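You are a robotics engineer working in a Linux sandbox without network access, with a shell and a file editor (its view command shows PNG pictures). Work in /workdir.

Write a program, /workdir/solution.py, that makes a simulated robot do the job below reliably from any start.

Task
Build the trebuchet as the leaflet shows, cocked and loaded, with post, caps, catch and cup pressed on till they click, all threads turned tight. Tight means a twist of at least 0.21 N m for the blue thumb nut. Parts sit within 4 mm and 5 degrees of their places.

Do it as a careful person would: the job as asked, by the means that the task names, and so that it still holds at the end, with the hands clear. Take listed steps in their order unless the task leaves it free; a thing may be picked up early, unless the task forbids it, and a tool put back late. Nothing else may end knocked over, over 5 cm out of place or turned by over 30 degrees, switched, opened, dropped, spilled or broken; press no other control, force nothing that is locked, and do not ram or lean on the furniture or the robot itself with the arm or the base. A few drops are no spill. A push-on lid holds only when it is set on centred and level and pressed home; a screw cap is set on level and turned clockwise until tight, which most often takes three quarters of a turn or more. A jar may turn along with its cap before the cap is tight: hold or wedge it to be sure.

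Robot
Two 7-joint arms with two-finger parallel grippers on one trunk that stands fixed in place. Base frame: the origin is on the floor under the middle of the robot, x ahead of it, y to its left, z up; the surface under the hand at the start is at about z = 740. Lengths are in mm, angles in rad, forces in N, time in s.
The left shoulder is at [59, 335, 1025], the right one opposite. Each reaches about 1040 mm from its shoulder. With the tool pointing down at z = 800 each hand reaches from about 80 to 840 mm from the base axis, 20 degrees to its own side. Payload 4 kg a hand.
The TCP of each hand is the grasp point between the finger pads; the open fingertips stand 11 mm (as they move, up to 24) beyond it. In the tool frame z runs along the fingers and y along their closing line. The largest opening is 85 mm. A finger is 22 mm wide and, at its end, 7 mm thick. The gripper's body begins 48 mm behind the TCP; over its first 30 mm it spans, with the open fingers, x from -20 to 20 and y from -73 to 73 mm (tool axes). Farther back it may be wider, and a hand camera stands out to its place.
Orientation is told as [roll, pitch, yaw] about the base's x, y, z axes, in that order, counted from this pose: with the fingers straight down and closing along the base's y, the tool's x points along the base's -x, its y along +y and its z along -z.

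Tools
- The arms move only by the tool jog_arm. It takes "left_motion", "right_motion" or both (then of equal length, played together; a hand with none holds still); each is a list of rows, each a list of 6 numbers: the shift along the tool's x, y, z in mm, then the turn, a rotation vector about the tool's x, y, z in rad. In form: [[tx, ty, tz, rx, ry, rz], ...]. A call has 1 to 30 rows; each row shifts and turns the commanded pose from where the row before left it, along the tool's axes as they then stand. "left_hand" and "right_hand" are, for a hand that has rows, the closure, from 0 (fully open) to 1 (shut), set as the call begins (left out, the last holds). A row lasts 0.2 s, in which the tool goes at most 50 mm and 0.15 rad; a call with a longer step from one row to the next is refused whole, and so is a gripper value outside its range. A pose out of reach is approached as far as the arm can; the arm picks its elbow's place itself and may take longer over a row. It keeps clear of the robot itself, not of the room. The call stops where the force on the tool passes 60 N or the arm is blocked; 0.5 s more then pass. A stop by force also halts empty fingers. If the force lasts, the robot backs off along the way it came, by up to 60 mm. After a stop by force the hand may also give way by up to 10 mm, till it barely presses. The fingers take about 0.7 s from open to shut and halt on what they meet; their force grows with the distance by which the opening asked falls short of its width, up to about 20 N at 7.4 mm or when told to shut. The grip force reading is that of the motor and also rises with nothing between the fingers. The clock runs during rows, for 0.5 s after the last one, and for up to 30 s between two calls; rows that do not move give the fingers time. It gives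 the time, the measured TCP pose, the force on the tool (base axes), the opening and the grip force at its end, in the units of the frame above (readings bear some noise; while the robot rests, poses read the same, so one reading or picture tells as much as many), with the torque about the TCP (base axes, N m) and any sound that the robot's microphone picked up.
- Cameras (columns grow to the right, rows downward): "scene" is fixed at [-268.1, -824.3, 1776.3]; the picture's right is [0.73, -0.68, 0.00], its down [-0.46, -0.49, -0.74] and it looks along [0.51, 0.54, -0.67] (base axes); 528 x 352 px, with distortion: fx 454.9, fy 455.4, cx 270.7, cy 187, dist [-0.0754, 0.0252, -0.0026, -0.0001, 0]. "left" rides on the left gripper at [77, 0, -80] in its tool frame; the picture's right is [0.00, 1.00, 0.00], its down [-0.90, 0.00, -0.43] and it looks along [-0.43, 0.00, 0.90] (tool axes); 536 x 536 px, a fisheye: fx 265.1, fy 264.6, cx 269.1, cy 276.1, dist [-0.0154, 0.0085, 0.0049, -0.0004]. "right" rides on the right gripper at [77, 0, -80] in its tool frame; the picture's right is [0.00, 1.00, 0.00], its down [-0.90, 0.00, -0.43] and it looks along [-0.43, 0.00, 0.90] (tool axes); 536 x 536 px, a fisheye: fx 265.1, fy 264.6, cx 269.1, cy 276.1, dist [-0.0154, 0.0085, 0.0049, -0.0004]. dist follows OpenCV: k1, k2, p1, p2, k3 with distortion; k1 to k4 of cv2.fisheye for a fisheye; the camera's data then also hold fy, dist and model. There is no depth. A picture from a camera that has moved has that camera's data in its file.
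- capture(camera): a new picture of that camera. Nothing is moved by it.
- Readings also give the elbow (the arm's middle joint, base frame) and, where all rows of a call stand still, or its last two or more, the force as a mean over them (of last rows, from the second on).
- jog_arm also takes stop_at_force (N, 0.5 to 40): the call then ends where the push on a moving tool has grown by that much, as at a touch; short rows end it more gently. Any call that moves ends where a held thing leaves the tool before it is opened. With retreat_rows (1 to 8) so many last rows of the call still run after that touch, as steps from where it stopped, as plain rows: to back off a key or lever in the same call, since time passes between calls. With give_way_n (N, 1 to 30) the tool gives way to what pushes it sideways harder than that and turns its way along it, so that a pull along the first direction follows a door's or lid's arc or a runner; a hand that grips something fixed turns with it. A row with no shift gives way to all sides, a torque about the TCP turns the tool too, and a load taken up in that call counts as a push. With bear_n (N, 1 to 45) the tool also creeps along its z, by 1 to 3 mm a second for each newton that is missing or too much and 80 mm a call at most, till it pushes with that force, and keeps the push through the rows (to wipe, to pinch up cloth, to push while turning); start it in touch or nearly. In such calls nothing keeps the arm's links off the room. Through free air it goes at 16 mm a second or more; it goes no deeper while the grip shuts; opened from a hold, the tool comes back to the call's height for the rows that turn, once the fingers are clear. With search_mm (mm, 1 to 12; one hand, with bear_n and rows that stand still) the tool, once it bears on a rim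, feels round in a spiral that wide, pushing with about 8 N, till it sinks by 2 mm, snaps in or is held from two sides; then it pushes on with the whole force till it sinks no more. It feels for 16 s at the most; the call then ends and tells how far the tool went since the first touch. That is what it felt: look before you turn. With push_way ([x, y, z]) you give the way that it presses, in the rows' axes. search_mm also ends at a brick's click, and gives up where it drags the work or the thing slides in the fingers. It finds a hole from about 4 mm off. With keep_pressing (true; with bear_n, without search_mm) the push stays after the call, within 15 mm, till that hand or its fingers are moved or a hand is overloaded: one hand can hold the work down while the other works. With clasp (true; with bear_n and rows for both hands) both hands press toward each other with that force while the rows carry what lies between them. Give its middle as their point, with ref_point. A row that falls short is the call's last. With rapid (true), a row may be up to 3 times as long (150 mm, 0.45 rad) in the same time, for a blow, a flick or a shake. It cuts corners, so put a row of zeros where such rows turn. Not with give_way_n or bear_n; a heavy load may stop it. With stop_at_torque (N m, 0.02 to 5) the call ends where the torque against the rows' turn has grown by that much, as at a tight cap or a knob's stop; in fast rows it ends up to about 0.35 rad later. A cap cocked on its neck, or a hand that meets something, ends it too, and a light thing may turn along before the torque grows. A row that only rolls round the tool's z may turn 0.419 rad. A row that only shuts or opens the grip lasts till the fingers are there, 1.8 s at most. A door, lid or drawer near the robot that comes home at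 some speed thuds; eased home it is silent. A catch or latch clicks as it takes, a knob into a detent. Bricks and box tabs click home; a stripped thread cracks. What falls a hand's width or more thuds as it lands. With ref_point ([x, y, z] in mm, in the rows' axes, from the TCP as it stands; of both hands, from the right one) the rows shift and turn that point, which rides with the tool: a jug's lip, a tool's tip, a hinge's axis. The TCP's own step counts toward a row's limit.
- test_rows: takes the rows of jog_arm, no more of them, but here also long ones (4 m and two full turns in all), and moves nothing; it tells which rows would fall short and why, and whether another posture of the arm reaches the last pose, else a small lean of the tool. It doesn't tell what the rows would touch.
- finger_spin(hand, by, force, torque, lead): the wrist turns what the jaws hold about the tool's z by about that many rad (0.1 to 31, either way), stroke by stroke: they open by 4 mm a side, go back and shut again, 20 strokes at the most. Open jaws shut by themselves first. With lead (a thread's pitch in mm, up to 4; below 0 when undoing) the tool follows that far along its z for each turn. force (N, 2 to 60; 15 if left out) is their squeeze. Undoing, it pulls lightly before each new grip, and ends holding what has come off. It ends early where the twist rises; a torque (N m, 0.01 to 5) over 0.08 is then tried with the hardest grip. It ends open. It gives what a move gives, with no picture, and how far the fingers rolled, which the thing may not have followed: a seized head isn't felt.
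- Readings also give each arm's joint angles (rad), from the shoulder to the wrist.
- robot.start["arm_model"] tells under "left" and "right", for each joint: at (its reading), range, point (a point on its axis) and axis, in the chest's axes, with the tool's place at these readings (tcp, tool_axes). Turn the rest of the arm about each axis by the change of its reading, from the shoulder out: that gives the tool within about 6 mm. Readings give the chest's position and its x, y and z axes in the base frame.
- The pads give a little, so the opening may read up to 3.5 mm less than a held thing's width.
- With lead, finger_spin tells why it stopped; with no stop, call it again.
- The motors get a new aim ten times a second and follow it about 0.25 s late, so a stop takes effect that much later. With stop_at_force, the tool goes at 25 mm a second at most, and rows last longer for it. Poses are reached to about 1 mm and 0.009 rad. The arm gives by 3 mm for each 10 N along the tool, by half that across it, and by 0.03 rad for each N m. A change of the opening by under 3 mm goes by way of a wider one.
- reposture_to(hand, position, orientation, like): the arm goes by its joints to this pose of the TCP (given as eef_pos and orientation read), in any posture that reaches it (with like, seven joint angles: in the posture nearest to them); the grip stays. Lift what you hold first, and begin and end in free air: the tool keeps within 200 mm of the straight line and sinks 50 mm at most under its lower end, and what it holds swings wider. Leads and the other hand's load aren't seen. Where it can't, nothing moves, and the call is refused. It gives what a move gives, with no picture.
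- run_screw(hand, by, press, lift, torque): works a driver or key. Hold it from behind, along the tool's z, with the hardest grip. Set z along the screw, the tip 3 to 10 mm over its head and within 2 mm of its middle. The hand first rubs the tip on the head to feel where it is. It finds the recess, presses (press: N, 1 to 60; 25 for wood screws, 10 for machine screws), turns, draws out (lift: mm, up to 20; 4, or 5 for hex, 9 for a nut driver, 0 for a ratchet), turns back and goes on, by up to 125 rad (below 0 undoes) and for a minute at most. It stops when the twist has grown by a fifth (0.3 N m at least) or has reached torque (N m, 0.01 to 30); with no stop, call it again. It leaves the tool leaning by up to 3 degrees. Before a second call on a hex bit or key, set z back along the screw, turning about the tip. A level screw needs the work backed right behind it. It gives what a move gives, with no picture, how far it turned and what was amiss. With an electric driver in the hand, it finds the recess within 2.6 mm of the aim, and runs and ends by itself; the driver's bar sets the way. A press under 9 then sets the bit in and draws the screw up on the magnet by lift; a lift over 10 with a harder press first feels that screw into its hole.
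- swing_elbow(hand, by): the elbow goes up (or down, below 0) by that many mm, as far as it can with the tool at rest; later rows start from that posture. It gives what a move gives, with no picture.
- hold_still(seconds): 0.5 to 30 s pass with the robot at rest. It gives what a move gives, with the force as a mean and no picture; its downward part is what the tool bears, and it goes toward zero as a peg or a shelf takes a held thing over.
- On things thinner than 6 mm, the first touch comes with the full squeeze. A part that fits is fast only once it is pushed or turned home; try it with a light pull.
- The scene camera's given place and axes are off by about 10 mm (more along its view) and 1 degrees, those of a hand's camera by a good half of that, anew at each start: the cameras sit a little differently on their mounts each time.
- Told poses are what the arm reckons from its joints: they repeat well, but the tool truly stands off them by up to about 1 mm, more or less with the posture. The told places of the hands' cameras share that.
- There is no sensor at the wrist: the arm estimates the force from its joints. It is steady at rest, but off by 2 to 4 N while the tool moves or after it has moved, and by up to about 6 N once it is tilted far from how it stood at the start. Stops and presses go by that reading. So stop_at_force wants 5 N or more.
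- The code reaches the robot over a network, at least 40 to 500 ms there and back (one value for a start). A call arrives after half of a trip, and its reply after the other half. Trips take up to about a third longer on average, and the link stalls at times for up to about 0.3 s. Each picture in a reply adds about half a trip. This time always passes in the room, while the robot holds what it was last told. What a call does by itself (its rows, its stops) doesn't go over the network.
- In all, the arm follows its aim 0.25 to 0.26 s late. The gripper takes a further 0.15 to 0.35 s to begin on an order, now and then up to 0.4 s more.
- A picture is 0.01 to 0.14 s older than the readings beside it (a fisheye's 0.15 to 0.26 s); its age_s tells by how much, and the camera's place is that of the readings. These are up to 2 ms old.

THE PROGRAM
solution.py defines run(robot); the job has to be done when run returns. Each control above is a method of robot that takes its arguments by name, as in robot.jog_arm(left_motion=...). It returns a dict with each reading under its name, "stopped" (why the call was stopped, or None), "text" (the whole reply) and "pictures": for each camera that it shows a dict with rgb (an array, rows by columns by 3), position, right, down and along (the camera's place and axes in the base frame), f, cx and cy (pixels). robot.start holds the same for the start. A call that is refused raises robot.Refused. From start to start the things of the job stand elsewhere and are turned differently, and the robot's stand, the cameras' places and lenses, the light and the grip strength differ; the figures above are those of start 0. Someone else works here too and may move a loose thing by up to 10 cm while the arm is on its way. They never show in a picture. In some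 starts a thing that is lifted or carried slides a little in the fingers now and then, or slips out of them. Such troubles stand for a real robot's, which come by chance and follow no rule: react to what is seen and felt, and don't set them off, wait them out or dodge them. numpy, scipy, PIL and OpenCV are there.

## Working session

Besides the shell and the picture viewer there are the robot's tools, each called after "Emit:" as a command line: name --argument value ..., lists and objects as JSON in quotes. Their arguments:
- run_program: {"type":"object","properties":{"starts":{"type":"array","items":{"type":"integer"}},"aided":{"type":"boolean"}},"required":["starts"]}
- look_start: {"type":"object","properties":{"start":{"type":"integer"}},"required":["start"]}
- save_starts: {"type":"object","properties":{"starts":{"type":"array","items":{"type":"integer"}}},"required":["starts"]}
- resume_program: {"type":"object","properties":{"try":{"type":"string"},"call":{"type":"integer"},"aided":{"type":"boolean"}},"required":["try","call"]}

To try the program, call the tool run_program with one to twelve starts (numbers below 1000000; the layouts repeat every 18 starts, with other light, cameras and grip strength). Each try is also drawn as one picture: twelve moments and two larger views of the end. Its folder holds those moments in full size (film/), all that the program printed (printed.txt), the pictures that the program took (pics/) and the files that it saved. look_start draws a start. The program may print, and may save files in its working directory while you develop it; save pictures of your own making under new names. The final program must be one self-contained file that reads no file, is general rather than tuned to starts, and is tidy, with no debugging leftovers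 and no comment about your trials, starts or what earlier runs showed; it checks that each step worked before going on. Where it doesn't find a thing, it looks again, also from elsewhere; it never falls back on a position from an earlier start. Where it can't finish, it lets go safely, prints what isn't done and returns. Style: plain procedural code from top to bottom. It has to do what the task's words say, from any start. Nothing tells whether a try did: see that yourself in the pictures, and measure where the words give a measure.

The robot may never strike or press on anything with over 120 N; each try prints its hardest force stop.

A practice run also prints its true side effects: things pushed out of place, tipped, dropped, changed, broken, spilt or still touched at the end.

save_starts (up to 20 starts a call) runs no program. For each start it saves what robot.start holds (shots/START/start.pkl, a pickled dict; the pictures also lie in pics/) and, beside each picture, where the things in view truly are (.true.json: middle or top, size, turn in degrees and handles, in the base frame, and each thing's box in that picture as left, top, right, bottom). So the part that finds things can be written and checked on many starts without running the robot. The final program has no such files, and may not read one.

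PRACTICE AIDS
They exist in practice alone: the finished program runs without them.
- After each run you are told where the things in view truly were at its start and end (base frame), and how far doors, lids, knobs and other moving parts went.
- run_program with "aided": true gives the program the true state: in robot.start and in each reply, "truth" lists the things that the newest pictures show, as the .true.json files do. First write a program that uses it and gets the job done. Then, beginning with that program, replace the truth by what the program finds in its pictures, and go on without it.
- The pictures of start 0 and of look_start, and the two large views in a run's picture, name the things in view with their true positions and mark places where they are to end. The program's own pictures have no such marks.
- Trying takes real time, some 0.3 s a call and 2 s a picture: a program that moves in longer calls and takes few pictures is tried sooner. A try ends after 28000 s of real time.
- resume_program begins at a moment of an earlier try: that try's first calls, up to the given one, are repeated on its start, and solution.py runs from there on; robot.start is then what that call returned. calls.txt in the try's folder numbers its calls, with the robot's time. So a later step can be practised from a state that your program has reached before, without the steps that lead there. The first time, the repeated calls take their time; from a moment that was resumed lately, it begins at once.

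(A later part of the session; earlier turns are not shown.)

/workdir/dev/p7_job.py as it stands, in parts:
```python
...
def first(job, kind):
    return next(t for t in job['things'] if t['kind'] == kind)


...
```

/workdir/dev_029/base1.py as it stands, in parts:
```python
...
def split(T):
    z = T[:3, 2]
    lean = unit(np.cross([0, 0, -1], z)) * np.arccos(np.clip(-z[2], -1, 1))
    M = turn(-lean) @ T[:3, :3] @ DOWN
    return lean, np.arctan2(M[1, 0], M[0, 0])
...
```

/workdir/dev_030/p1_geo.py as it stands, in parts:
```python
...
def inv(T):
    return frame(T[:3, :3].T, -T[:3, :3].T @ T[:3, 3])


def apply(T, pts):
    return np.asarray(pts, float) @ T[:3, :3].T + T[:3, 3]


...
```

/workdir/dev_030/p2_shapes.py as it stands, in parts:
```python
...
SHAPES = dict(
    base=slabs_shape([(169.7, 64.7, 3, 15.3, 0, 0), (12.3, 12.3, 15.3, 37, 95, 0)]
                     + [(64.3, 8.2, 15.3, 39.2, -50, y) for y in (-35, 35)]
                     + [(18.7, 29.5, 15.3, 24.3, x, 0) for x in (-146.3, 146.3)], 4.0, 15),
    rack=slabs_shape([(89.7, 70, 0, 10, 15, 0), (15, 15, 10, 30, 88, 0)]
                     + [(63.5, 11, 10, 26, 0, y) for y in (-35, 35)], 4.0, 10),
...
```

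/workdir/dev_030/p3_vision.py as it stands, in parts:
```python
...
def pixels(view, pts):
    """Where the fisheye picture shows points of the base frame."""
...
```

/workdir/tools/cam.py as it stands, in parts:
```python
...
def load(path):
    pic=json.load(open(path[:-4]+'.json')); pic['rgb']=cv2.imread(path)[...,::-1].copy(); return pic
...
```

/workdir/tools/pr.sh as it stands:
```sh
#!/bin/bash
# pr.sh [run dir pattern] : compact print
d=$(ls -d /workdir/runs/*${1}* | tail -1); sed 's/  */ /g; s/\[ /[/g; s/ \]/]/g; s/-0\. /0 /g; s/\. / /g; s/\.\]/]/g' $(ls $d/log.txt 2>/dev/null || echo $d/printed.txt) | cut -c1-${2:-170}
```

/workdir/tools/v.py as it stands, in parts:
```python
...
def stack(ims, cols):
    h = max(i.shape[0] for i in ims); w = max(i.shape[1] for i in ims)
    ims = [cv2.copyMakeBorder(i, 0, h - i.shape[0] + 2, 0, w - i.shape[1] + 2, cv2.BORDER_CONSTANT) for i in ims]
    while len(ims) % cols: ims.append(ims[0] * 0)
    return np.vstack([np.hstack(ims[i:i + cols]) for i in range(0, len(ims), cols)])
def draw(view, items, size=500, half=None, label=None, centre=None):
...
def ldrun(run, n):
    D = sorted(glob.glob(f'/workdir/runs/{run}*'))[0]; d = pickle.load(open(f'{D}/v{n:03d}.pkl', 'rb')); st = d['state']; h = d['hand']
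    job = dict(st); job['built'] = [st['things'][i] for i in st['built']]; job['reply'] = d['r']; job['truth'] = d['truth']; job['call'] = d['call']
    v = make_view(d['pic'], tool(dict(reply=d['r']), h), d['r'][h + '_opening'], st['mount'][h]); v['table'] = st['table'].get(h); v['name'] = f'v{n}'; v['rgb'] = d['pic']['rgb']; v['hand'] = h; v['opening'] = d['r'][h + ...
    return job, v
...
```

```bash
cd /workdir; cat dev/p3_vision.py; grep -n "nut" dev/p2_shapes.py
```

```text
# ---------------------------------------------------------------- the hand
TABLE = 740.0
DOWN = np.diag([-1.0, 1.0, -1.0])
MOUNT = frame(ry(-np.radians(25.5)) @ rz(np.pi / 2), (77, 0, -80))


def tip_reach(opening):
    """How far the fingertips stand beyond the TCP."""
    return np.sqrt(57.5 ** 2 - (opening / 2 - 5.7) ** 2) - 33


def finger_solids(opening, grow=0.0):
    w, tip, solids = opening / 2, tip_reach(opening), []
    for s in (-1, 1):
        for half, y0, y1, z0, z1 in ((11, w, w + 7.5, tip - 37.5, tip), (8, w + 7, w + 14, tip - 40, tip - 6),
                                     (17, w + 1, w + 32, tip - 52, tip - 37), (17, 6 + w / 2, w + 42, -62, tip - 50),
                                     (17, 6, 67 + w / 4.7, -92, -58)):
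            solids.append(box((-half - grow, s * (y0 - grow), z0), (half + grow, s * (y1 + grow), z1 + grow)))
    return solids + [slab(20 + grow, 43, -104, -48 + grow)]


# ---------------------------------------------------------------- pictures
def pixels(view, pts):
    """Where the fisheye picture shows points of the base frame."""
    p = (pts - view['cam'][:3, 3]) @ view['cam'][:3, :3]
    r = np.hypot(p[..., 0], p[..., 1]) + 1e-9
    t = np.minimum(np.arctan2(r, p[..., 2]), 1.5)
    k, t2 = view['dist'], t * t
    s = t * (1 + t2 * (k[0] + t2 * (k[1] + t2 * (k[2] + t2 * k[3])))) / r
    return np.stack([view['f'] * s * p[..., 0] + view['cx'], view['fy'] * s * p[..., 1] + view['cy']], -1)


def rays(view, uv):
    """The directions, in the base frame, in which these places of the picture lie."""
    q = (uv - (view['cx'], view['cy'])) / (view['f'], view['fy'])
    t = np.linspace(0, 1.6, 200)
    t = np.interp(length(q), t * np.polyval(np.r_[view['dist'][3::-1], 1], t * t), t)[..., None]
    return np.concatenate([unit(q) * np.sin(t), np.cos(t)], -1) @ view['cam'][:3, :3].T


def in_picture(view, uv):
    return (np.abs(uv - 267.5).max(-1) < 262) & (length(uv - (view['cx'], view['cy'])) < 295)


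def sample(image, uv, how=cv2.INTER_LINEAR):
    flat = uv.reshape(-1, 2).astype(np.float32)
    pad = np.zeros((512 - len(flat) % 512, 2), np.float32)
    got = cv2.remap(image, np.vstack([flat, pad]).reshape(-1, 512, 2), None, how)
    return got.reshape(-1, *image.shape[2:])[:len(flat)].reshape(uv.shape[:-1] + image.shape[2:])


def hidden(pts, eye, solids, slack=0.3):
    """Which of the points a solid hides from the eye."""
    out = np.zeros(len(pts), bool)
    for S, half, is_round in solids:
        p, e = (pts - S[:3, 3]) @ S[:3, :3], (eye - S[:3, 3]) @ S[:3, :3]
        d, half = e - p + 1e-9, half - slack
        a, b = (-half - p) / d, (half - p) / d
        t0, t1 = np.maximum(np.minimum(a, b).max(1), 0), np.minimum(np.maximum(a, b).min(1), 1)
        hit = t0 < t1
        if is_round:
            t = np.clip(-(p[:, :2] * d[:, :2]).sum(1) / (d[:, :2] ** 2).sum(1), t0, t1)
            hit &= length(p[:, :2] + t[:, None] * d[:, :2]) < half[0]
        out |= hit
    return out


def in_the_way(solids, eye, point, radius):
    """Those solids that may hide something within the radius of the point."""
    way, far = unit(point - eye), length(point - eye)
    near = []
    for solid in solids:
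        to = solid[0][:3, 3] - eye
        if length(to - way * np.clip(to @ way, 0, far)) < radius + length(solid[1]):
            near.append(solid)
    return near


def make_view(picture, tool, opening, mount):
    soft = cv2.GaussianBlur(picture['rgb'].astype(np.float32), (0, 0), 0.7)
    view = {key: picture[key] for key in ('f', 'fy', 'cx', 'cy', 'dist')}
    view.update(tool=tool, cam=tool @ mount, soft=soft)
    view['fingers'] = placed(finger_solids(opening, 1.0), tool)
    view['gx'], view['gy'] = (cv2.Sobel(soft, cv2.CV_32F, dx, 1 - dx, ksize=1, scale=0.5) for dx in (1, 0))
    view['grain'] = max(0.5, float(np.median(length(view['gx'][100:350, 100:430]))))
    return view


# ---------------------------------------------------------------- fitting shapes to edges
def outline(form, eye):
    """Edge points of a shape and their directions, with rods and balls as the eye (in the shape's axes) sees them."""
    pts, tan = [form['pts']], [form['tan']]
    for a, b, r in form['rods']:
        a, b = np.array(a, float), np.array(b, float)
        if length(b - a) == 0:
            far, to = length(eye - a), unit(eye - a)
            u, w = unit(np.cross(to, [0.3, 0.5, 0.1])), np.arange(90)[:, None] * 2 * np.pi / 90
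            out = np.cos(w) * u + np.sin(w) * np.cross(to, u)
            pts.append(a + to * r * r / far + out * r * np.sqrt(max(0, 1 - (r / far) ** 2)))
            tan.append(np.cross(to, out))
            continue
        axis, n = unit(b - a), max(2, int(length(b - a) / 1.5))
        to = (eye - a) - axis * ((eye - a) @ axis)
        c = r / (length(to) + 1e-9)
        for side in (-1, 1) if c < 0.9 else ():
            out = unit(to) * c + side * np.sqrt(1 - c * c) * np.cross(axis, unit(to))
            pts.append(a + r * out + np.outer((np.arange(n) + 0.5) / n, b - a))
            tan.append(np.tile(axis, (n, 1)))
    return np.vstack(pts), np.vstack(tan)


def find_edges(view, uv, normal, reach):
    """For each point, how far along its normal the picture's edge lies, and how plain that edge is (0 to 1)."""
    s = np.arange(-np.ceil(reach * 2) - 1, np.ceil(reach * 2) + 2) * 0.5
    line = uv[:, None] + s[None, :, None] * normal[:, None]
    lines = line + np.array([-1, 0, 1])[:, None, None, None] * normal[:, None, ::-1] * (1, -1)
    gx, gy = (sample(view[key], lines, cv2.INTER_CUBIC).mean(0) for key in ('gx', 'gy'))
    g = gx * normal[:, None, :1] + gy * normal[:, None, 1:]
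    g = np.maximum(g @ view['change'], 0) if 'change' in view else length(g)
    a, b, c = g[:, :-2], g[:, 1:-1], g[:, 2:]
    score = np.where((b >= a) & (b > c), b * np.exp(-(s[1:-1] / reach) ** 2), 0)
    rows, i = np.arange(len(uv)), score.argmax(1)
    a, b, c = a[rows, i], b[rows, i], c[rows, i]
    off = s[1 + i] + np.clip(0.25 * (a - c) / (a - 2 * b + c - 1e-9), -0.5, 0.5)
    return off, np.clip((b / view['grain'] - 1.5) / 3, 0, 1) * (score[rows, i] > 0)


def measure(view, form, T, others, reach):
    """The visible edge points of a shape at T, the pixels they move by per mm, their misfit and its weight."""
    eye = view['cam'][:3, 3]
    pts, tan = outline(form, apply(inv(T), eye))
    pts, tan = apply(T, pts), tan @ T[:3, :3].T
    uv = pixels(view, pts)
    along = pixels(view, pts + 0.5 * tan) - uv
    ok = in_picture(view, uv) & (length(along) > 0.08)
    ok[ok] = ~hidden(pts[ok], eye, placed(form['solids'], T) + others)
    pts, uv, normal = pts[ok], uv[ok], unit(along[ok][:, ::-1] * (1, -1))
    slope = ((pixels(view, pts + 0.1 * np.eye(3)[:, None]) - uv) * normal).sum(2).T * 10
    return (pts, slope) + find_edges(view, uv, normal, reach)


def sharpness(view, form, T, others, way):
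    """How well those edges of a shape at T lie on the picture's that would show a shift along the way."""
    others = in_the_way(others + view['fingers'], view['cam'][:3, 3], apply(T, form['middle']), form['radius'])
    _, slope, misfit, weight = measure(view, form, T, others, 2.5)
    telling = (slope @ way) ** 2
    return (telling * weight * np.exp(-(misfit / 1.5) ** 2)).sum() / (telling.sum() + 1e-9)


def solve(J, misfit, weight, stiffness, drift, reach):
    """Robust least squares for the step that takes up the misfits, held by a prior from which it has drifted so far."""
    step = np.zeros(J.shape[1])
    for scale in (reach,) + (max(0.35, reach / 4),) * 4:
        w = weight / (1 + ((misfit - J @ step) / scale) ** 2) / max(0.5, reach / 3) ** 2
        step = np.linalg.solve(J.T @ (J * w[:, None]) + stiffness, J.T @ (w * misfit) - stiffness @ drift)
    return step


def fit(views, form, T, sigma, others, reaches=(6, 4, 2.5, 1.5, 1.5), axes=None):
    """The pose near T at which the shape's edges lie on the pictures' edges, and the share of them that do.

    sigma says how far it may well be off: three shifts and three turns, along and about the given axes."""
    axes = frame(p=apply(T, form['middle'])) if axes is None else axes
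    R, body = axes[:3, :3], inv(axes) @ T
    stiffness, drift = np.diag(1 / np.array(sigma, float) ** 2), np.zeros(6)
    blockers = [in_the_way(others + v['fingers'], v['cam'][:3, 3], apply(T, form['middle']), form['radius'] + 10)
                for v in views]
    for reach in reaches:
        got = [measure(v, form, T, b, reach) for v, b in zip(views, blockers)]
        pts, slope, misfit, weight = (np.concatenate(column) for column in zip(*got))
        if len(pts) < 12:
            return T, 0.0
        J = np.c_[slope @ R, np.cross(pts - apply(axes, drift[:3]), slope) @ R]
        step = solve(J, misfit, weight, stiffness, drift, reach)
        drift = drift + step
        T = axes @ frame(turn(drift[3:]), drift[:3]) @ body
    return T, float(np.mean(weight * (np.abs(misfit - J @ step) < 0.75)))


def calibrate(views, base):
    """From one camera's pictures of the base: the edges' support, how the camera truly sits, and where the base is.

    The first rounds go by the plate's rim alone, where wood turns to blue."""
    rim = shape([loop(oblong(169.7, 64.7), 15.3)], SHAPES['base']['solids'][:1], gap=4.0)
    sigma = np.array([20, 20, 0.01, 1e-5, 1e-5, 0.1] + [8] * 3 + [0.012] * 3)
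    drift, start, mount = np.zeros(12), base, MOUNT
    for reach in (24, 16, 10, 6, 5, 4, 3, 2, 1.5, 1.5):
        rows = []
        for view in views:
            R, view = view['tool'][:3, :3], dict(view, cam=view['tool'] @ mount)
            if reach > 5:
                view['change'] = np.array([0.7, 0, -0.7])
            pts, slope, misfit, weight = measure(view, rim if reach > 5 else SHAPES['base'], base, view['fingers'], reach)
            rows.append((np.c_[slope, np.cross(pts - base[:3, 3], slope), -slope @ R,
                               -np.cross(pts - view['cam'][:3, 3], slope) @ R], misfit, weight))
        J, misfit, weight = (np.concatenate(column) for column in zip(*rows))
        step = solve(J, misfit, weight, np.diag(1 / sigma ** 2), drift, reach)
        drift = drift + step
        base, mount = nudge(start, drift[:6]), nudge(MOUNT, drift[6:])
    return float(np.mean(weight * (np.abs(misfit - J @ step) < 0.75))), mount, base


159:    nut=round_shape(14.55, 14.3, 4.2),
182:    block=[HALF, ry(np.pi / 2)], disc=[ROUND, FLIP], nut=[ROUND, FLIP], ring=[ROUND], cup=[ROUND], ball=[ROUND]).items()}
```

```bash
cd /workdir; cat > tmp/a.py <<'E'
exec(open('/workdir/tools/v.py').read())
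ims=[]
for n in (121,122,123,124):
    job,v=ldrun('031_start63',n)
    nut=first(job,'nut')
    if n>=123: T=v['tool']@inv(nut['grip'])
    else: T=nut['T']
    c=pixels(v,apply(T,(0,0,7))).astype(int)
    ims.append(draw(v,[(SHAPES['nut'],T,[])],440,70,None,c))
for run,n in (('031_start64',None),('030_start36',None)):
    import re
    L=open(glob.glob(f'runs/{run}/log.txt')[0]).read()
    n=int(re.search(r'TAKE nut.*?v(\d+)\]\s+inhand',L,re.S).group(1))
    job,v=ldrun(run,n); nut=first(job,'nut'); T=v['tool']@inv(nut['grip'])
    c=pixels(v,apply(T,(0,0,7))).astype(int)
    ims.append(draw(v,[(SHAPES['nut'],T,[])],440,70,None,c))
cv2.imwrite('tmp/a.png',stack(ims,3))
E
python3 tmp/a.py; sed -n 100,185p dev/p2_shapes.py
```

```text
    for z0, z1 in ((29, 75), (84, 131.4)):
        lines += [loop(mirrored([(leg(z0) - 5, z0), (leg(z1) - 5, z1)]), y, XZ) for y in (-4.1, 4.1)]
    solids = [slab(59.5, 4.1, 0, 29), slab(13.9, 4.1, 131.4, 146), slab(18, 4.1, 75, 84)]
    for s in (-1, 1):
        solids += [slab(4.6, 4.1, 146, 160, s * 9.3), drum(2.6, 29, 48, s * 51.2),
                   box((-4.8, -4.1, 0), (4.8, 4.1, 106), frame(ry(-s * 0.262), (s * 33.9, 0, 30)))]
        lines.append(loop(circle(1.8, s * 51.2), 48))
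    return shape(lines, solids, [((s * 51.2, 0, 29), (s * 51.2, 0, 46), 2.55) for s in (-1, 1)], gap=2.0)


def post_shape():
    lines = prism(mirrored([(8, 0), (8, 131.4), (15.5, 131.4), (15.5, 154.5), (10.2, 154.5), (9.2, 152.5), (9.2, 145)]),
                  -8, 8, YZ)
    return shape(lines, [slab(8, 8, 0, 131.4), slab(8, 15.5, 131.4, 145)]
                 + [slab(8, 2.9, 145, 154.5, 0, y) for y in (-12.6, 12.6)])


def arm_shape():
    axle = shift(-65, 0, 4.6) @ XZ
    lines = [np.array([(-140.3, y, z), (140.3, y, z)]) for y in (-8.1, 8.1) for z in (0, 9.2)]
    lines += [np.array([(x, -8.1, 4.6), (x, 8.1, 4.6)]) for x in (-144.3, 144.3)]
    lines += [loop(circle(r, x), z) for r, x, z in
              ((13.65, -130, 12.3), (3.5, -130, 55), (4, -130, 12.3), (3, 135.3, 18.4), (3.7, 135.3, 9.2))]
    lines += [loop(circle(r), s * y, axle) for r, y in ((3.7, 46.8), (4.8, 28.7)) for s in (-1, 1)]
    solids = [slab(143.3, 8.1, 0, 9.2), drum(3.7, -46.8, 46.8, 0, axle), drum(4.8, -28.7, 28.7, 0, axle),
              drum(13.65, 9.2, 12.3, -130), drum(4, 9.2, 54.5, -130), drum(3.7, 9.2, 17.4, 135.3)]
    rods = [((-130, 0, 12.3), (-130, 0, 54), 4), ((135.3, 0, 9.2), (135.3, 0, 17.4), 3.7)]
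    rods += [((-65, s * y0, 4.6), (-65, s * y1, 4.6), r) for s in (-1, 1)
             for y0, y1, r in ((8.1, 28.7, 4.8), (28.7, 46.8, 3.7))]
    return shape(lines, solids, rods, gap=2.0)


def saddle_lines(hx, hy, notch, notch_top, top, T):
    """Edges of a hollow cover with a notch in its two broad sides."""
    poly = mirrored([(notch, notch_top), (notch, 0), (hx, 0), (hx, top)])
    return [loop(poly, y, T) for y in (-hy, hy)] + [apply(T, [(x, z, -hy), (x, z, hy)]) for x in (-hx, hx) for z in (0, top)]


def round_shape(r, h, hole):
    return shape([loop(circle(q), z) for q in (r, hole) for z in (0, h)], [drum(r, 0, h)], [((0, 0, 0), (0, 0, h), r)])


SHAPES = dict(
    base=slabs_shape([(169.7, 64.7, 3, 15.3, 0, 0), (12.3, 12.3, 15.3, 37, 95, 0)]
                     + [(64.3, 8.2, 15.3, 39.2, -50, y) for y in (-35, 35)]
                     + [(18.7, 29.5, 15.3, 24.3, x, 0) for x in (-146.3, 146.3)], 4.0, 15),
    rack=slabs_shape([(89.7, 70, 0, 10, 15, 0), (15, 15, 10, 30, 88, 0)]
                     + [(63.5, 11, 10, 26, 0, y) for y in (-35, 35)], 4.0, 10),
    rest=slabs_shape([(6, 25, 0, 12, x, 0) for x in (-100, 100)] + [(94, 6, 0, 3, 0, 0)], 2.0),
    block=slabs_shape([(14.7, 24.7, 0, 29.7, 0, 0)], 1.5),
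    tower=tower_shape(),
    tie=shape(prism(oblong(43.8, 6.85), 0, 9.2) + [loop(circle(3.6, x), z) for x in (-35, 35) for z in (0, 9.2)],
              [slab(43.8, 6.85, 0, 9.2)]),
    post=post_shape(),
    arm=arm_shape(),
    catch=shape(saddle_lines(18.7, 11.25, 10.2, 11, 14.7, YZ) + prism(oblong(2.6, 11.6), 14.7, 28.6),
                [slab(11.25, 18.7, 0, 14.7), slab(2.6, 11.6, 14.7, 28.6)]),
    cap=shape(saddle_lines(17.2, 7.1, 6, 10.9, 14.8, XZ), [slab(17.2, 7.1, 0, 14.8)]),
    disc=round_shape(19.5, 9, 5.1),
    nut=round_shape(14.55, 14.3, 4.2),
    cup=shape([loop(circle(r), z) for r, z in ((24.3, 28.5), (20.8, 28.5), (24.3, 11))],
              [drum(24.3, 11, 28.5), drum(15, 0, 11)], [((0, 0, 11), (0, 0, 28.5), 24.3)]),
    ball=shape([], [drum(r, 26 - z, 26 + z) for r, z in ((25.2, 5), (23, 11), (19, 17), (13, 22), (3, 25.8))],
               [((0, 0, 26), (0, 0, 26), 25.8)]),
    ring=shape([loop(circle(r), 4) for r in (20, 12)], [drum(20, 0, 8)]),
    leaflet=shape([apply(SLOPE, [(150, -210, 0), (0, -210, 0), (0, 210, 0), (150, 210, 0)])],
                  [box((0, -210, -8), (330, 210, 0), SLOPE)], gap=6.0, top=62),
)


def symmetries(kind, *turns):
    """All the ways of turning a thing about its middle that these turns give, each leaving it as it was."""
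    group = [np.eye(3)]
    for R in group:
        group += [R @ S for S in turns if all(np.abs(R @ S - Q).max() > 0.01 for Q in group)]
    middle = np.array([0, 0, SHAPES[kind]['middle'][2]])
    return np.array([frame(R, middle - R @ middle) for R in group])


HALF, ROUND, FLIP = rz(np.pi), rz(np.pi / 12), rx(np.pi)
ALIKE = {kind: symmetries(kind, *turns) for kind, turns in dict(
    base=[], rack=[], rest=[HALF], leaflet=[], arm=[], tower=[HALF], post=[HALF], catch=[HALF], cap=[HALF], tie=[HALF, FLIP],
    block=[HALF, ry(np.pi / 2)], disc=[ROUND, FLIP], nut=[ROUND, FLIP], ring=[ROUND], cup=[ROUND], ball=[ROUND]).items()}
```

View /workdir/tmp/a.png

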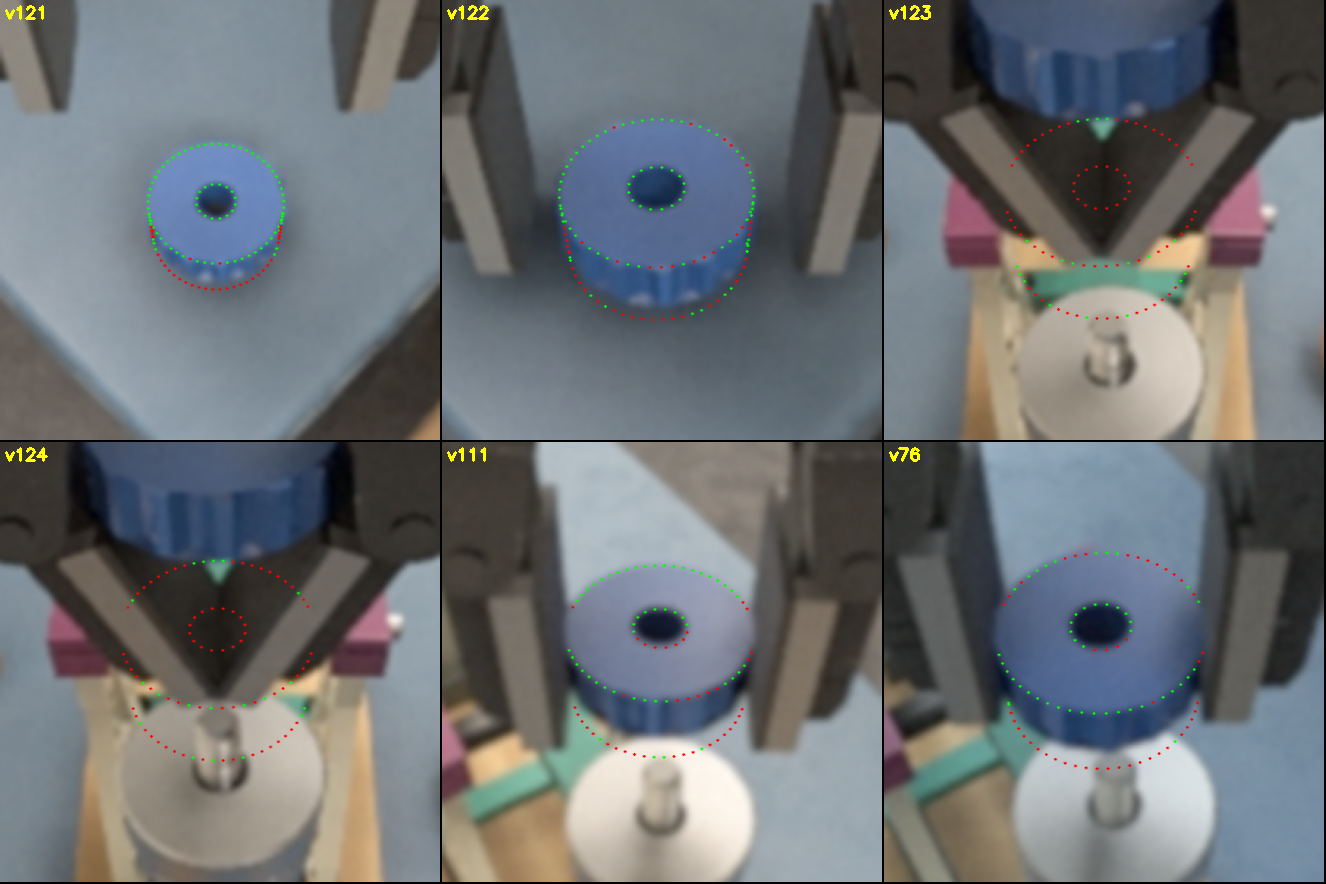

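```bash
cd /workdir; sed -n 590,618p runs/031_start63/calls.txt | cut -c1-250; python3 - <<'E'
import pickle
for n in (122,123,124):
    d=pickle.load(open(f'/workdir/runs/031_start63/v{n}.pkl','rb')); r=d['r']; print(n,d['call'],{k:r[k] for k in r if k.startswith('right') and 'joint' not in k})
E
ls runs/031_start63 | grep -v '^v' ; ls runs/031_start63/film
```

```text
590 1176.4 s jog_arm
591 1177.5 s hold_still
592 1177.7 s capture
593 1178.7 s jog_arm
594 1181.9 s jog_arm
595 1183.0 s hold_still
596 1183.2 s capture
597 1185.2 s jog_arm
598 1186.3 s hold_still
599 1188.6 s jog_arm
600 1195.4 s jog_arm
601 1198.2 s jog_arm
602 1199.4 s hold_still
603 1199.5 s capture
604 1201.1 s jog_arm
605 1203.8 s jog_arm
606 1205.2 s jog_arm
607 1207.0 s jog_arm
608 1208.2 s hold_still
609 1208.3 s capture
610 1210.0 s jog_arm
611 1212.7 s jog_arm
612 1214.1 s jog_arm
613 1215.8 s jog_arm
614 1217.0 s jog_arm
615 1218.4 s jog_arm
616 1219.6 s hold_still
617 1219.7 s capture
618 1224.9 s jog_arm
122 596 {'right_eef_pos': [352.6, -535.6, 765.6], 'right_orientation': [0.002, 0.0, 0.78], 'right_force': [0.6, 0.6, 1.8], 'right_mean force': [0.43, 0.62, 1.6], 'right_torque': [0.0, 0.23, 0.08], 'right_opening': 41.6, 'right_grasp_force': 0.0, 'right_elbow': [448.9, -250.0, 1163.9]}
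123 603 {'right_eef_pos': [504.2, -25.9, 1007.5], 'right_orientation': [-0.004, 0.009, -1.555], 'right_force': [0.0, -0.5, 1.5], 'right_mean force': [0.05, -0.3, 1.53], 'right_torque': [0.14, -0.02, 0.11], 'right_opening': 29.5, 'right_grasp_force': 29.6, 'right_elbow': [194.8, -78.1, 1333.0]}
124 609 {'right_eef_pos': [503.1, -26.2, 990.7], 'right_orientation': [0.007, -0.002, -1.546], 'right_force': [0.6, 0.4, -0.4], 'right_mean force': [0.58, 0.25, -0.17], 'right_torque': [0.07, -0.01, -0.11], 'right_opening': 29.2, 'right_grasp_force': 29.4, 'right_elbow': [191.8, -72.8, 1331.2]}
calls.txt
film
film.png
log.txt
ls.pkl
pics
printed.txt
rs.pkl
solution.py
00_0s.png
01_42s.png
02_116s.png
03_165s.png
04_236s.png
05_330s.png
06_413s.png
07_571s.png
08_799s.png
09_992s.png
10_1174s.png
11_1366s.png
```

```bash
cd /workdir; tools/pr.sh 031_start57 190 | awk '/TAKE nut/{f=1} f' | grep -v 'down free\|  taken\|File\|~\|^ *\^' | head -24; for s in 54 55; do echo; tools/pr.sh 031_start$s 170 | awk '/TAKE tower/{f=1} f' | grep -v 'down free\|  taken\|File\|~\|^ *\^' | head -42; done
```

```text
[1176s c485 v97] TAKE nut right cost1.7 w29.5 tips[-0.7 0 4.4] [639.1 -396.5 767.4] y90 t15.0 
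[1184s c488 v98] judge nut 1 1 q0.81 [639.1 -391.3 740] y-90 t0.0 
[1198s c495 v99] taken 29.2 [0 0 -0.3]
[1204s c496 v99] DROP 0.81 [593.1 37.5 986.7]
[1208s c498 v99] PUT False
[1215s c503 v100] judge nut 1 1 q0.00 [587.3 122.2 947.2] y-146 t0.0 
[1222s c506 v101] judge nut 2 1 q0.00 [587.7 120.6 947.2] y-146 t0.0 
[1222s c506 v101] judge nut 2 13 q0.02 [591.4 119.3 962.7] y-147 t8.7 
[1222s c506 v101] IS_SEATED False
[1252s c518 v104] judge nut 3 10 q0.28 [586.4 -3 770.9] y161 t81.6 
[1320s c550 v114] judge nut 13 4 q0.02 [604.1 -87.8 755.3] y0 t0.0 
[1320s c550 v114] judge nut 13 10 q0.05 [590.8 15.7 773] y24 t81.8 
[1320s c550 v114] SEEK None
[1389s c582 v124] judge nut 10 4 q0.05 [646.9 156.7 755.3] y-0 t0.0 
[1389s c582 v124] judge nut 10 10 q0.08 [636.8 164.7 765.6] y110 t82.8 
[1389s c582 v124] DROPTEST nut dropped FAILED 213
[1389s c582 v124] TAKE cup right cost0.0 w48.6 tips[0 0 6] [480.6 -243.5 767.4] y-75 t0.0 
[1400s c585 v125] Traceback (most recent call last):
 try: g(robot)
 while done < len(STEPS) and build(job, STEPS[done]):
 g = globals()[name]; globals()[name] = lambda *a, **k: f(g, *a, **k)
 try: ok = not (_N.get('nodisc') and step[0] in ('disc', 'nut') or _N.get('nocup')) and g(job, step)
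 if plan['hand'] and take(job, part, plan):
 g = globals()[name]; globals()[name] = lambda *a, **k: f(g, *a, **k)

[332s c138 v34] TAKE tower left cost0.1 w27.8 tips[0 0 125] [595.2 281.5 899.1] y-13 t0.6 
[346s c142 v35] judge tower 1 1 q0.64 [595.3 280.4 749.9] y-103 t0.1 err[0.2 0.3 -0.1]
[359s c149 v36] taken 27.9 [0.4 0 -0.4]
[360s c150 v36] DROP 0.29 [587.2 259.1 950]
[363s c152 v36] PUT False
[390s c166 v39] judge tower 3 10 q0.54 [731.6 147.4 718.6] y4 t70.2 err[155.4 -167.8 -100.4]
[390s c166 v39] SEEK None
[390s c166 v39] TAKE tower left cost0.1 w27.8 tips[0 0 125] [526 296.1 899.9] y-13 t0.8 
[401s c169 v40] judge tower 1 1 q0.70 [526.8 295.8 750.6] y-102 t0.3 err[0 0.5 0.6]
[413s c176 v41] taken 27.9 [0.5 0 -0.5]
[419s c179 v42] inhand s0.64 [-0.6 0.4 -0.2] [0.2 0.3 0.3] err[0 0.7 0.7]
[426s c181 v42] down TOUCH [-0.3 0 0.5] r0.3 F [1.2 1.4 0.7]
[432s c186 v43] judge tower 1 1 q0.61 [503.8 18.1 755.2] y-89 t0.2 err[0 0.1 0.2]
[432s c186 v43] IS_SEATED True
[432s c186 v43] DROPTEST tower dropped ok 100
[457s c197 v46] judge tower 3 10 q0.20 [577 234.4 738.2] y56 t4.4 err[2.1 -10.2 -28]
[516s c228 v56] judge tower 13 14 q0.17 [591.3 278.1 749.8] y-103 t5.0 
[516s c228 v56] judge tower 13 8 q0.37 [739.7 142.8 740] y174 t0.0 
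[516s c228 v56] judge tower 13 10 q0.56 [799.3 -257.6 743.8] y2 t14.7 
[516s c228 v56] SEEK None
[559s c239 v59] judge tower 3 10 q0.37 [814.1 -258.8 732.5] y-178 t82.1 err[307.3 -197.6 -91.6]
[620s c271 v69] judge tower 13 14 q0.24 [587.6 265.9 749.2] y-103 t4.3 
[620s c271 v69] judge tower 13 10 q0.31 [740.4 148 740] y169 t0.0 
[620s c271 v69] judge tower 13 10 q0.55 [814.5 -260.4 741.8] y-177 t83.4 
[620s c271 v69] SEEK None
[660s c283 v72] judge tower 3 10 q0.68 [860.4 -28.6 739.9] y92 t1.9 err[354 -45.4 -15.1]
[660s c283 v72] SEEK None
[682s c294 v75] judge tower 3 10 q0.34 [907.9 -13.9 740.3] y91 t4.8 err[400 -26.4 -14.9]
[725s c312 v80] > reposture_to {'hand': 'left', 'position': [330.4, 450.2, 1058.2], 'orientation': [0.0, 0.002, 0.703], 'like': [-0.4, 0.1, 0, 1.8, 0, 1.3, 2.8]} 
[748s c327 v85] judge tower 13 14 q0.21 [593.8 274.6 749.6] y-106 t10.9 
[748s c327 v85] judge tower 13 8 q0.36 [803.6 -256.5 740] y2 t0.0 
[748s c327 v85] judge tower 13 10 q0.73 [798.9 -258.2 745.6] y1 t30.1 
[748s c327 v85] SEEK None
[784s c339 v88] judge tower 3 10 q0.28 [767.7 -258.2 743.7] y2 t10.2 err[267.8 -262.7 -12.6]
[799s c341 v88] > reposture_to {'hand': 'right', 'position': [329.5, -450.6, 1060.9], 'orientation': [0.0, 0.002, -0.7], 'like': [-0.4, 0.1, 0, 1.8, 0, 1.3, 2.8]} 
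[852s c372 v98] judge tower 13 14 q0.22 [595.6 268.9 749.8] y-100 t6.2 
[852s c372 v98] judge tower 13 9 q0.27 [774.8 154.8 740] y3 t0.0 
[852s c372 v98] judge tower 13 10 q0.69 [813.1 -260.4 742.1] y-178 t85.0 
[852s c372 v98] SEEK None
[892s c384 v101] judge tower 3 10 q0.73 [866.1 -198.3 740.3] y92 t2.8 err[359.3 -213.7 -14.8]
[892s c384 v101] SEEK None
[909s c395 v104] judge tower 3 10 q0.22 [863.2 -113.1 737.4] y92 t0.8 err[360.1 -130.4 -17.6]

[230s c95 v23] TAKE tower left cost0.1 w27.8 tips[0 0 125] [644 298.4 899.4] y-0 t0.2 
[237s c98 v24] judge tower 1 1 q0.69 [644.2 298.4 750.2] y-90 t0.2 err[0.5 0.2 0.2]
[249s c105 v25] taken 28.0 [-0.3 0 -0.3]
[251s c106 v25] DROP 0.26 [644.8 298.9 946.9]
[254s c108 v25] PUT False
[280s c122 v28] judge tower 3 10 q0.31 [630.9 180.2 738.6] y86 t2.9 err[-1.8 3 -14.5] tilt16
[341s c153 v38] judge tower 13 14 q0.02 [646.2 295.7 750.1] y-90 t3.7 
[341s c153 v38] judge tower 13 10 q0.36 [845.7 -235.3 740] y-1 t0.0 
[341s c153 v38] judge tower 13 10 q0.51 [898.5 170.4 719.1] y-2 t70.8 
[341s c153 v38] SEEK None
[341s c153 v38] TAKE tower left cost0.1 w27.8 tips[0 0 125] [573.7 297.8 899.8] y0 t0.4 
[373s c157 v39] judge tower 1 1 q0.68 [573.9 298 750.5] y-90 t0.3 err[0.3 -0.1 0.5]
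[386s c164 v40] taken 28.0 [0.1 0 -0.3]
[393s c167 v41] inhand s0.77 [-0.3 0.2 0.1] [0.2 0.2 -0] err[-0.5 0.4 0.6]
[406s c174 v42] judge tower 1 1 q0.66 [592.2 0.1 755.2] y-90 t0.0 err[0.2 0.2 0.2]
[406s c174 v42] IS_SEATED True
[406s c174 v42] DROPTEST tower dropped ok 176
[430s c185 v45] judge tower 3 10 q0.51 [853.8 178.2 741.9] y-0 t2.1 err[220.5 2.2 -11.2] tilt16
[430s c185 v45] SEEK None
[454s c196 v48] judge tower 3 10 q0.52 [860.1 176.5 725.8] y-1 t77.4 err[222.5 -76.5 -89.7] tilt16
[454s c196 v48] SEEK None
[477s c207 v51] judge tower 3 7 q0.06 [790.6 35 739.2] y93 t1.2 err[200 33.9 -15.8]
[534s c238 v61] judge tower 13 14 q0.03 [646 299.3 749.1] y-90 t3.0 
[534s c238 v61] judge tower 13 10 q0.37 [892.1 176.3 740] y179 t0.0 
[534s c238 v61] judge tower 13 10 q0.66 [885.3 176.5 740.7] y179 t8.0 
[534s c238 v61] SEEK None
[581s c250 v64] judge tower 3 10 q0.38 [887.6 176 726.6] y-1 t77.7 err[249.8 -77.1 -89.3] tilt16
[644s c282 v74] judge tower 13 14 q0.03 [643.3 297.7 750.4] y-90 t2.1 
[644s c282 v74] judge tower 13 10 q0.37 [847.7 -235.7 740] y-1 t0.0 
[644s c282 v74] judge tower 13 10 q0.41 [855.8 -237 742.6] y-3 t10.9 
[644s c282 v74] SEEK None
[688s c293 v77] judge tower 3 10 q0.37 [911.7 -240.1 730.8] y179 t80.4 err[321.5 -161.2 -90.8]
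[729s c311 v82] > reposture_to {'hand': 'left', 'position': [330.1, 450.6, 1060.8], 'orientation': [0.0, -0.004, 0.696], 'like': [-0.4, 0.1, 0, 1.8, 0, 1.3, 2.8]} 
[754s c326 v87] judge tower 13 14 q0.04 [643.4 298.4 750.7] y-90 t2.1 
[754s c326 v87] judge tower 13 10 q0.36 [896.2 176.1 740] y179 t0.0 
[754s c326 v87] judge tower 13 10 q0.61 [887.3 176.2 740.4] y179 t7.7 
[754s c326 v87] SEEK None
[799s c338 v90] judge tower 3 10 q0.21 [971.4 131.9 744.6] y-107 t89.4 err[258.8 -20.1 -89.2] tilt16
[864s c370 v100] judge tower 13 14 q0.03 [641.9 295.3 750] y-92 t2.8 
[864s c370 v100] judge tower 13 10 q0.38 [849.9 -235.4 740] y-2 t0.0 
[864s c370 v100] judge tower 13 10 q0.48 [856.2 177.6 729] y-0 t78.3 
[864s c370 v100] SEEK None
```

```bash
cd /workdir; cat > tmp/a.py <<'E'
exec(open('/workdir/tools/v.py').read())
ims=[]
for run,ns in (('031_start54',(37,38,39)),('031_start55',(26,27,28))):
  for n in ns:
    job,v=ldrun(run,n)
    ims.append(draw(v,[],440,268))
    print(run,n,[(t['centre'],t['yaw'],t['tilt']) for t in job['truth'] if t['name']=='tower frame'])
cv2.imwrite('tmp/a.png',stack(ims,3))
E
python3 tmp/a.py
```

```text
031_start54 37 [([527.0, 295.0, 830.0], -103.0, 0), ([579.0, 240.0, 846.0], -101.0, 0)]
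031_start54 38 [([527.0, 295.0, 830.0], -103.0, 0), ([579.0, 240.0, 846.0], -101.0, 0)]
031_start54 39 [([527.0, 295.0, 830.0], -103.0, 0), ([579.0, 240.0, 846.0], -101.0, 0)]
031_start55 26 [([574.0, 298.0, 830.0], -90.0, 0), ([636.0, 175.0, 833.0], -91.0, 16)]
031_start55 27 [([574.0, 298.0, 830.0], -90.0, 0), ([636.0, 175.0, 833.0], -91.0, 16)]
031_start55 28 [([574.0, 298.0, 830.0], -90.0, 0), ([636.0, 175.0, 833.0], -91.0, 16)]
```

View /workdir/tmp/a.png

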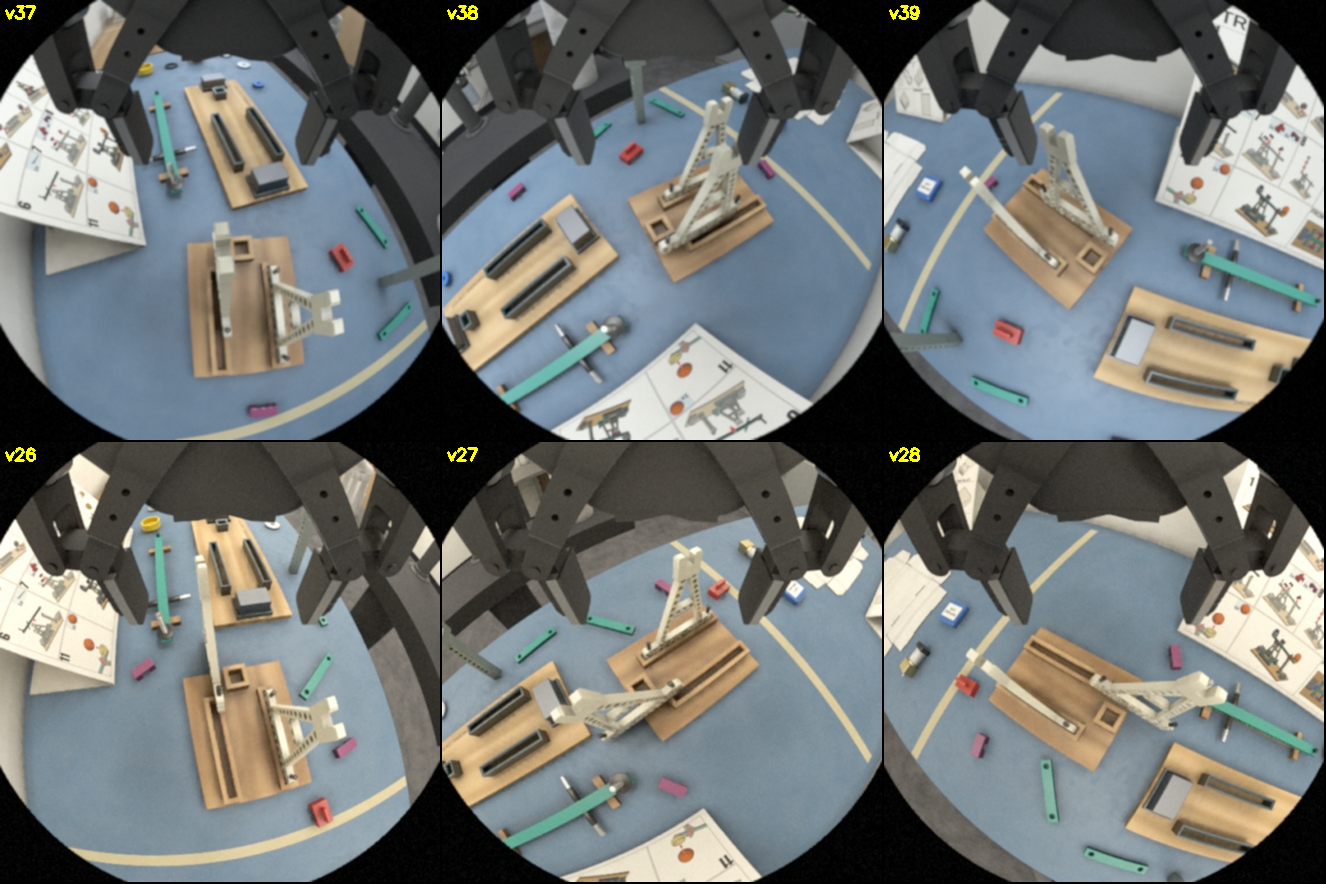

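```bash
cd /workdir; python3 - <<'E'
import glob,re,os
n=0;takes=0
for d in sorted(glob.glob('runs/02[6-9]*')+glob.glob('runs/03[01]*')):
    f=d+'/log.txt' if os.path.exists(d+'/log.txt') else d+'/printed.txt'
    L=open(f).read().split('\n'); kind='';ev=[];inj=False;t=0
    for l in L:
        m=re.search(r'TAKE (\w+) (\w+)',l)
        if m: kind=m.group(1); inj=False
        if '  taken' in l: t+=1
        if 'DROP ' in l: inj=True
        if 'left the tool' in l and not inj: ev.append(kind+':LOST')
        m=re.search(r'inhand s([\d.]+) \[(.*?)\] \[(.*?)\]',l)
        if m:
            a=[float(x) for x in m.group(2).split()];b=[float(x) for x in m.group(3).split()]
            if max(map(abs,a))>2.4 or max(map(abs,b))>4: ev.append(f'{kind}:{max(a,key=abs):.0f}mm/{max(b,key=abs):.0f}d')
    takes+=t
    print(os.path.basename(d),t,' '.join(ev)[:200])
print(takes)
E
```

```text
026_start19 15 tower:4mm/1d tie:2mm/5d
027_start19 3 
028_start0 19 tie:2mm/0d post:LOST
028_start23 17 post:9mm/2d post:8mm/-1d
028_start24 17 block:2mm/-0d
028_start33 2 
029_start37 17 block:-3mm/-0d block:-3mm/-0d tie:-4mm/-1d tie:-3mm/-3d catch:-4mm/4d cap:-3mm/-0d cap:-2mm/-0d disc:-3mm/1d
029_start38 17 
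029_start39 17 
029_start40 18 
029_start43 18 tower:14mm/-0d
029_start44 14 tower:4mm/-0d tower:4mm/0d tower:11mm/-1d tie:3mm/-7d tie:3mm/-7d tie:3mm/-7d tie:4mm/-13d tie:4mm/-13d tie:6mm/2d tie:3mm/2d tie:6mm/2d tie:7mm/2d tie:LOST tie:3mm/2d tie:4mm/1d
029_start45 19 tower:8mm/0d tower:7mm/0d
029_start46 17 cap:LOST
029_start47 12 block:3mm/-2d block:-1mm/-5d block:-3mm/-5d
029_start48 12 block:10mm/1d block:10mm/1d block:10mm/-1d block:9mm/1d block:9mm/-1d block:4mm/-1d block:LOST
029_start49 17 tower:7mm/-1d tower:7mm/-1d nut:2mm/-6d
029_start50 3 
030_start36 18 
030_start37 17 
030_start41 17 catch:3mm/-10d catch:3mm/-5d
030_start42 17 block:4mm/1d nut:1mm/-14d
030_start44 17 ball:3mm/-6d
030_start45 17 
030_start47 17 
030_start48 17 block:3mm/-1d catch:3mm/0d
030_start50 18 cap:1mm/-6d
030_start51 17 block:5mm/-2d nut:1mm/-6d
030_start52 16 catch:LOST cap:LOST cap:14mm/5d
030_start53 17 block:8mm/-0d
031_start54 5 
031_start55 4 
031_start56 20 
031_start57 20 arm:8mm/2d arm:8mm/2d
031_start58 8 block:-8mm/-1d block:-3mm/0d block:-4mm/-0d block:-4mm/-1d block:3mm/-10d block:1mm/-10d block:1mm/-10d
031_start59 7 
031_start60 22 nut:LOST
031_start62 7 
031_start63 23 catch:3mm/11d catch:5mm/-11d nut:2mm/8d
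031_start64 25 tie:LOST tie:LOST cap:2mm/-6d
031_start66 20 
031_start70 26 block:LOST tie:LOST cup:LOST
646
```

```bash
cd /workdir; for r in 028_start0 029_start46 030_start52 031_start60 031_start64 031_start70; do echo == $r; tools/pr.sh $r 140 | awk '/TAKE/{t=$0; inj=0; tk=""} /taken/{tk=$0} /DROP /{inj=1} /left the tool/{ if(!inj){print t; print tk; print; n=7; next} } n>0{ if ($0 ~ /judge|SEEK|thud/) print; n--}' | cut -c1-150; done
```

```text
== 028_start0
[379s c198 v42] TAKE post left cost0.0 w16 tips[0 0 113] [336.7 328.6 877.5] y-111 t0.0 
[396s c209 v44] taken 15.5 [0.2 0 0.4]
[403s c210 v44] > jog_arm {} heard: thud | stopped in row 30 (left hand): the held thing left the tool; the commanded pose is now the measur
[404s c212 v45] judge post 1 2 q0.06 [475.4 -124.9 755.3] y-89 t2.3 err[42.2 31.8 69.5] tilt90
[412s c216 v46] judge post 2 5 q0.03 [473.8 -125.7 763.3] y-88 t1.4 err[41.7 31.8 77.5] tilt90
[429s c226 v49] judge post 3 10 q0.63 [446.8 -84.2 763.4] y166 t89.9 err[-1.6 -0.5 0.2] tilt90
[429s c226 v49] SEEK None
== 029_start46
[540s c248 v52] TAKE cap left cost3.8 w34.5 tips[0 0 1.9] [733.8 358.1 765.2] y-148 t0.0 

[542s c249 v52] > jog_arm {} stopped in row 1 (left hand): the held thing left the tool; the commanded pose is now the measured one
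[553s c255 v54] judge cap 1 1 q0.77 [733.5 357.8 740] y-58 t0.0 err[-0.5 -0.2 0.4]
== 030_start52
[440s c223 v47] TAKE catch left cost2.0 w5.6 tips[0 -1 18.1] [437.9 397.1 781.7] y-120 t15.0 
[458s c234 v49] taken 6.0 [-0.3 0 0.3]
[461s c235 v49] > jog_arm {} stopped in row 10 (left hand): the held thing left the tool; the commanded pose is now the measured one
[482s c249 v52] judge catch 3 10 q0.78 [447.8 370.5 740.9] y146 t1.9 err[-0.6 -0.6 1.1]
[482s c249 v52] SEEK None
[493s c253 v53] judge catch 1 1 q0.78 [447.3 371.5 740.9] y146 t4.2 err[-1.1 -0.5 1.2]
[562s c293 v60] TAKE cap left cost4.2 w14.5 tips[-5.8 0 5.8] [794.7 268.1 769.5] y-156 t15.0 
[581s c303 v62] taken 14.8 [0.3 0 0.1]
[583s c304 v62] > jog_arm {} stopped in row 11 (left hand): the held thing left the tool; the commanded pose is now the measured one
[604s c318 v65] judge cap 3 10 q0.78 [737.5 247.5 739.5] y45 t2.1 err[-0.5 0.3 -0.1] tilt180
[604s c318 v65] SEEK None
[616s c322 v66] judge cap 1 1 q0.81 [737.5 247.9 739.7] y46 t3.0 err[-0.5 0.5 0.1] tilt180
== 031_start60
[1098s c522 v111] TAKE nut left cost19.2 w29.5 tips[5.9 0 8.7] [598.7 -49.9 782.8] y-180 t30.0 
[1129s c534 v113] taken 28.7 [-0.1 0 0]
[1133s c535 v113] > jog_arm {} stopped in row 14 (left hand): the held thing left the tool; the commanded pose is now the measured one
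[1163s c550 v116] judge nut 3 5 q0.74 [599.4 -34 755.3] y-0 t1.3 
[1163s c550 v116] SEEK None
[1182s c555 v117] judge nut 1 1 q0.74 [597.6 -35.5 769.6] y179 t1.3 
== 031_start64
[435s c219 v48] TAKE tie left cost6.0 w14.0 tips[6 0 3.3] [478 95.2 767.7] y-63 t4.5 
[458s c230 v50] taken 14.1 [0.7 0 -0.8]
[462s c231 v50] > jog_arm {} heard: thud | stopped in row 15 (left hand): the held thing left the tool; the commanded pose is now the measur
[486s c245 v53] judge tie 3 10 q0.92 [475.8 77.7 740.2] y95 t10.8 err[-1.3 -0.2 0.8]
[486s c245 v53] SEEK None
[500s c248 v54] judge tie 1 1 q0.96 [477.5 77.8 748.8] y-85 t11.1 err[-1.4 -0.2 0.3]
[486s c245 v53] TAKE tie left cost10.0 w14.0 tips[-30 0 4.6] [478.8 107.8 769.1] y-85 t10.8 RELAY [432 128 749.2] y0 t0.0
[510s c255 v55] taken 14.4 [0.1 0 -0.5]
[515s c256 v55] > jog_arm {} stopped in row 21 (left hand): the held thing left the tool; the commanded pose is now the measured one
[537s c270 v58] judge tie 3 10 q0.89 [430.4 129.8 739.9] y-0 t9.0 err[0.4 1.1 0.4]
[537s c270 v58] SEEK None
[548s c274 v59] judge tie 1 1 q0.75 [430.8 129.2 739.4] y-1 t7.3 err[0.8 0.6 0]
== 031_start70
[112s c46 v14] TAKE block right cost2.0 w50 tips[0 0 13.7] [526.7 -349.5 774.9] y15 t0.0 

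[136s c57 v16] > jog_arm {} stopped in row 8 (right hand): the held thing left the tool; the commanded pose is now the measured one
[145s c63 v17] judge block 1 1 q0.78 [459.6 -396.4 740] y121 t0.0 err[-1.4 0.6 -0.2]
[371s c194 v42] TAKE tie right cost4.2 w14.0 tips[0 0 3.3] [442.3 38.6 766.8] y140 t2.1 
[398s c206 v44] taken 14.0 [0.1 0 -0.1]
[402s c207 v44] > jog_arm {} heard: thud | stopped in row 16 (right hand): the held thing left the tool; the commanded pose is now the measu
[428s c222 v47] judge tie 3 10 q0.91 [443.3 37.2 739.7] y140 t4.9 err[0 -0.1 0.2]
[428s c222 v47] SEEK None
[443s c226 v48] judge tie 1 1 q0.85 [443.1 37.7 739.9] y-40 t6.8 err[-0.2 0.3 0.4]
[1187s c539 v105] TAKE cup right cost0.0 w48.6 tips[0 0 6] [636.8 -465.8 767.4] y-90 t0.0 
[1214s c551 v107] taken 48.0 [-0.3 0 -0.3]
[1220s c552 v107] > jog_arm {} heard: thud | stopped in row 30 (right hand): the held thing left the tool; the commanded pose is now the mea
[1226s c557 v108] judge cup 1 1 q0.00 [561.7 -194.4 909.3] y-92 t0.2 
[1232s c560 v109] judge cup 2 1 q0.00 [560.4 -194.7 909.3] y-92 t0.2 
[1232s c560 v109] judge cup 2 13 q0.00 [560.9 -195.7 910.4] y-92 t3.1 
[1251s c571 v112] judge cup 3 10 q0.88 [477.3 -364 769.2] y0 t0.4 
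[1251s c571 v112] SEEK None
```

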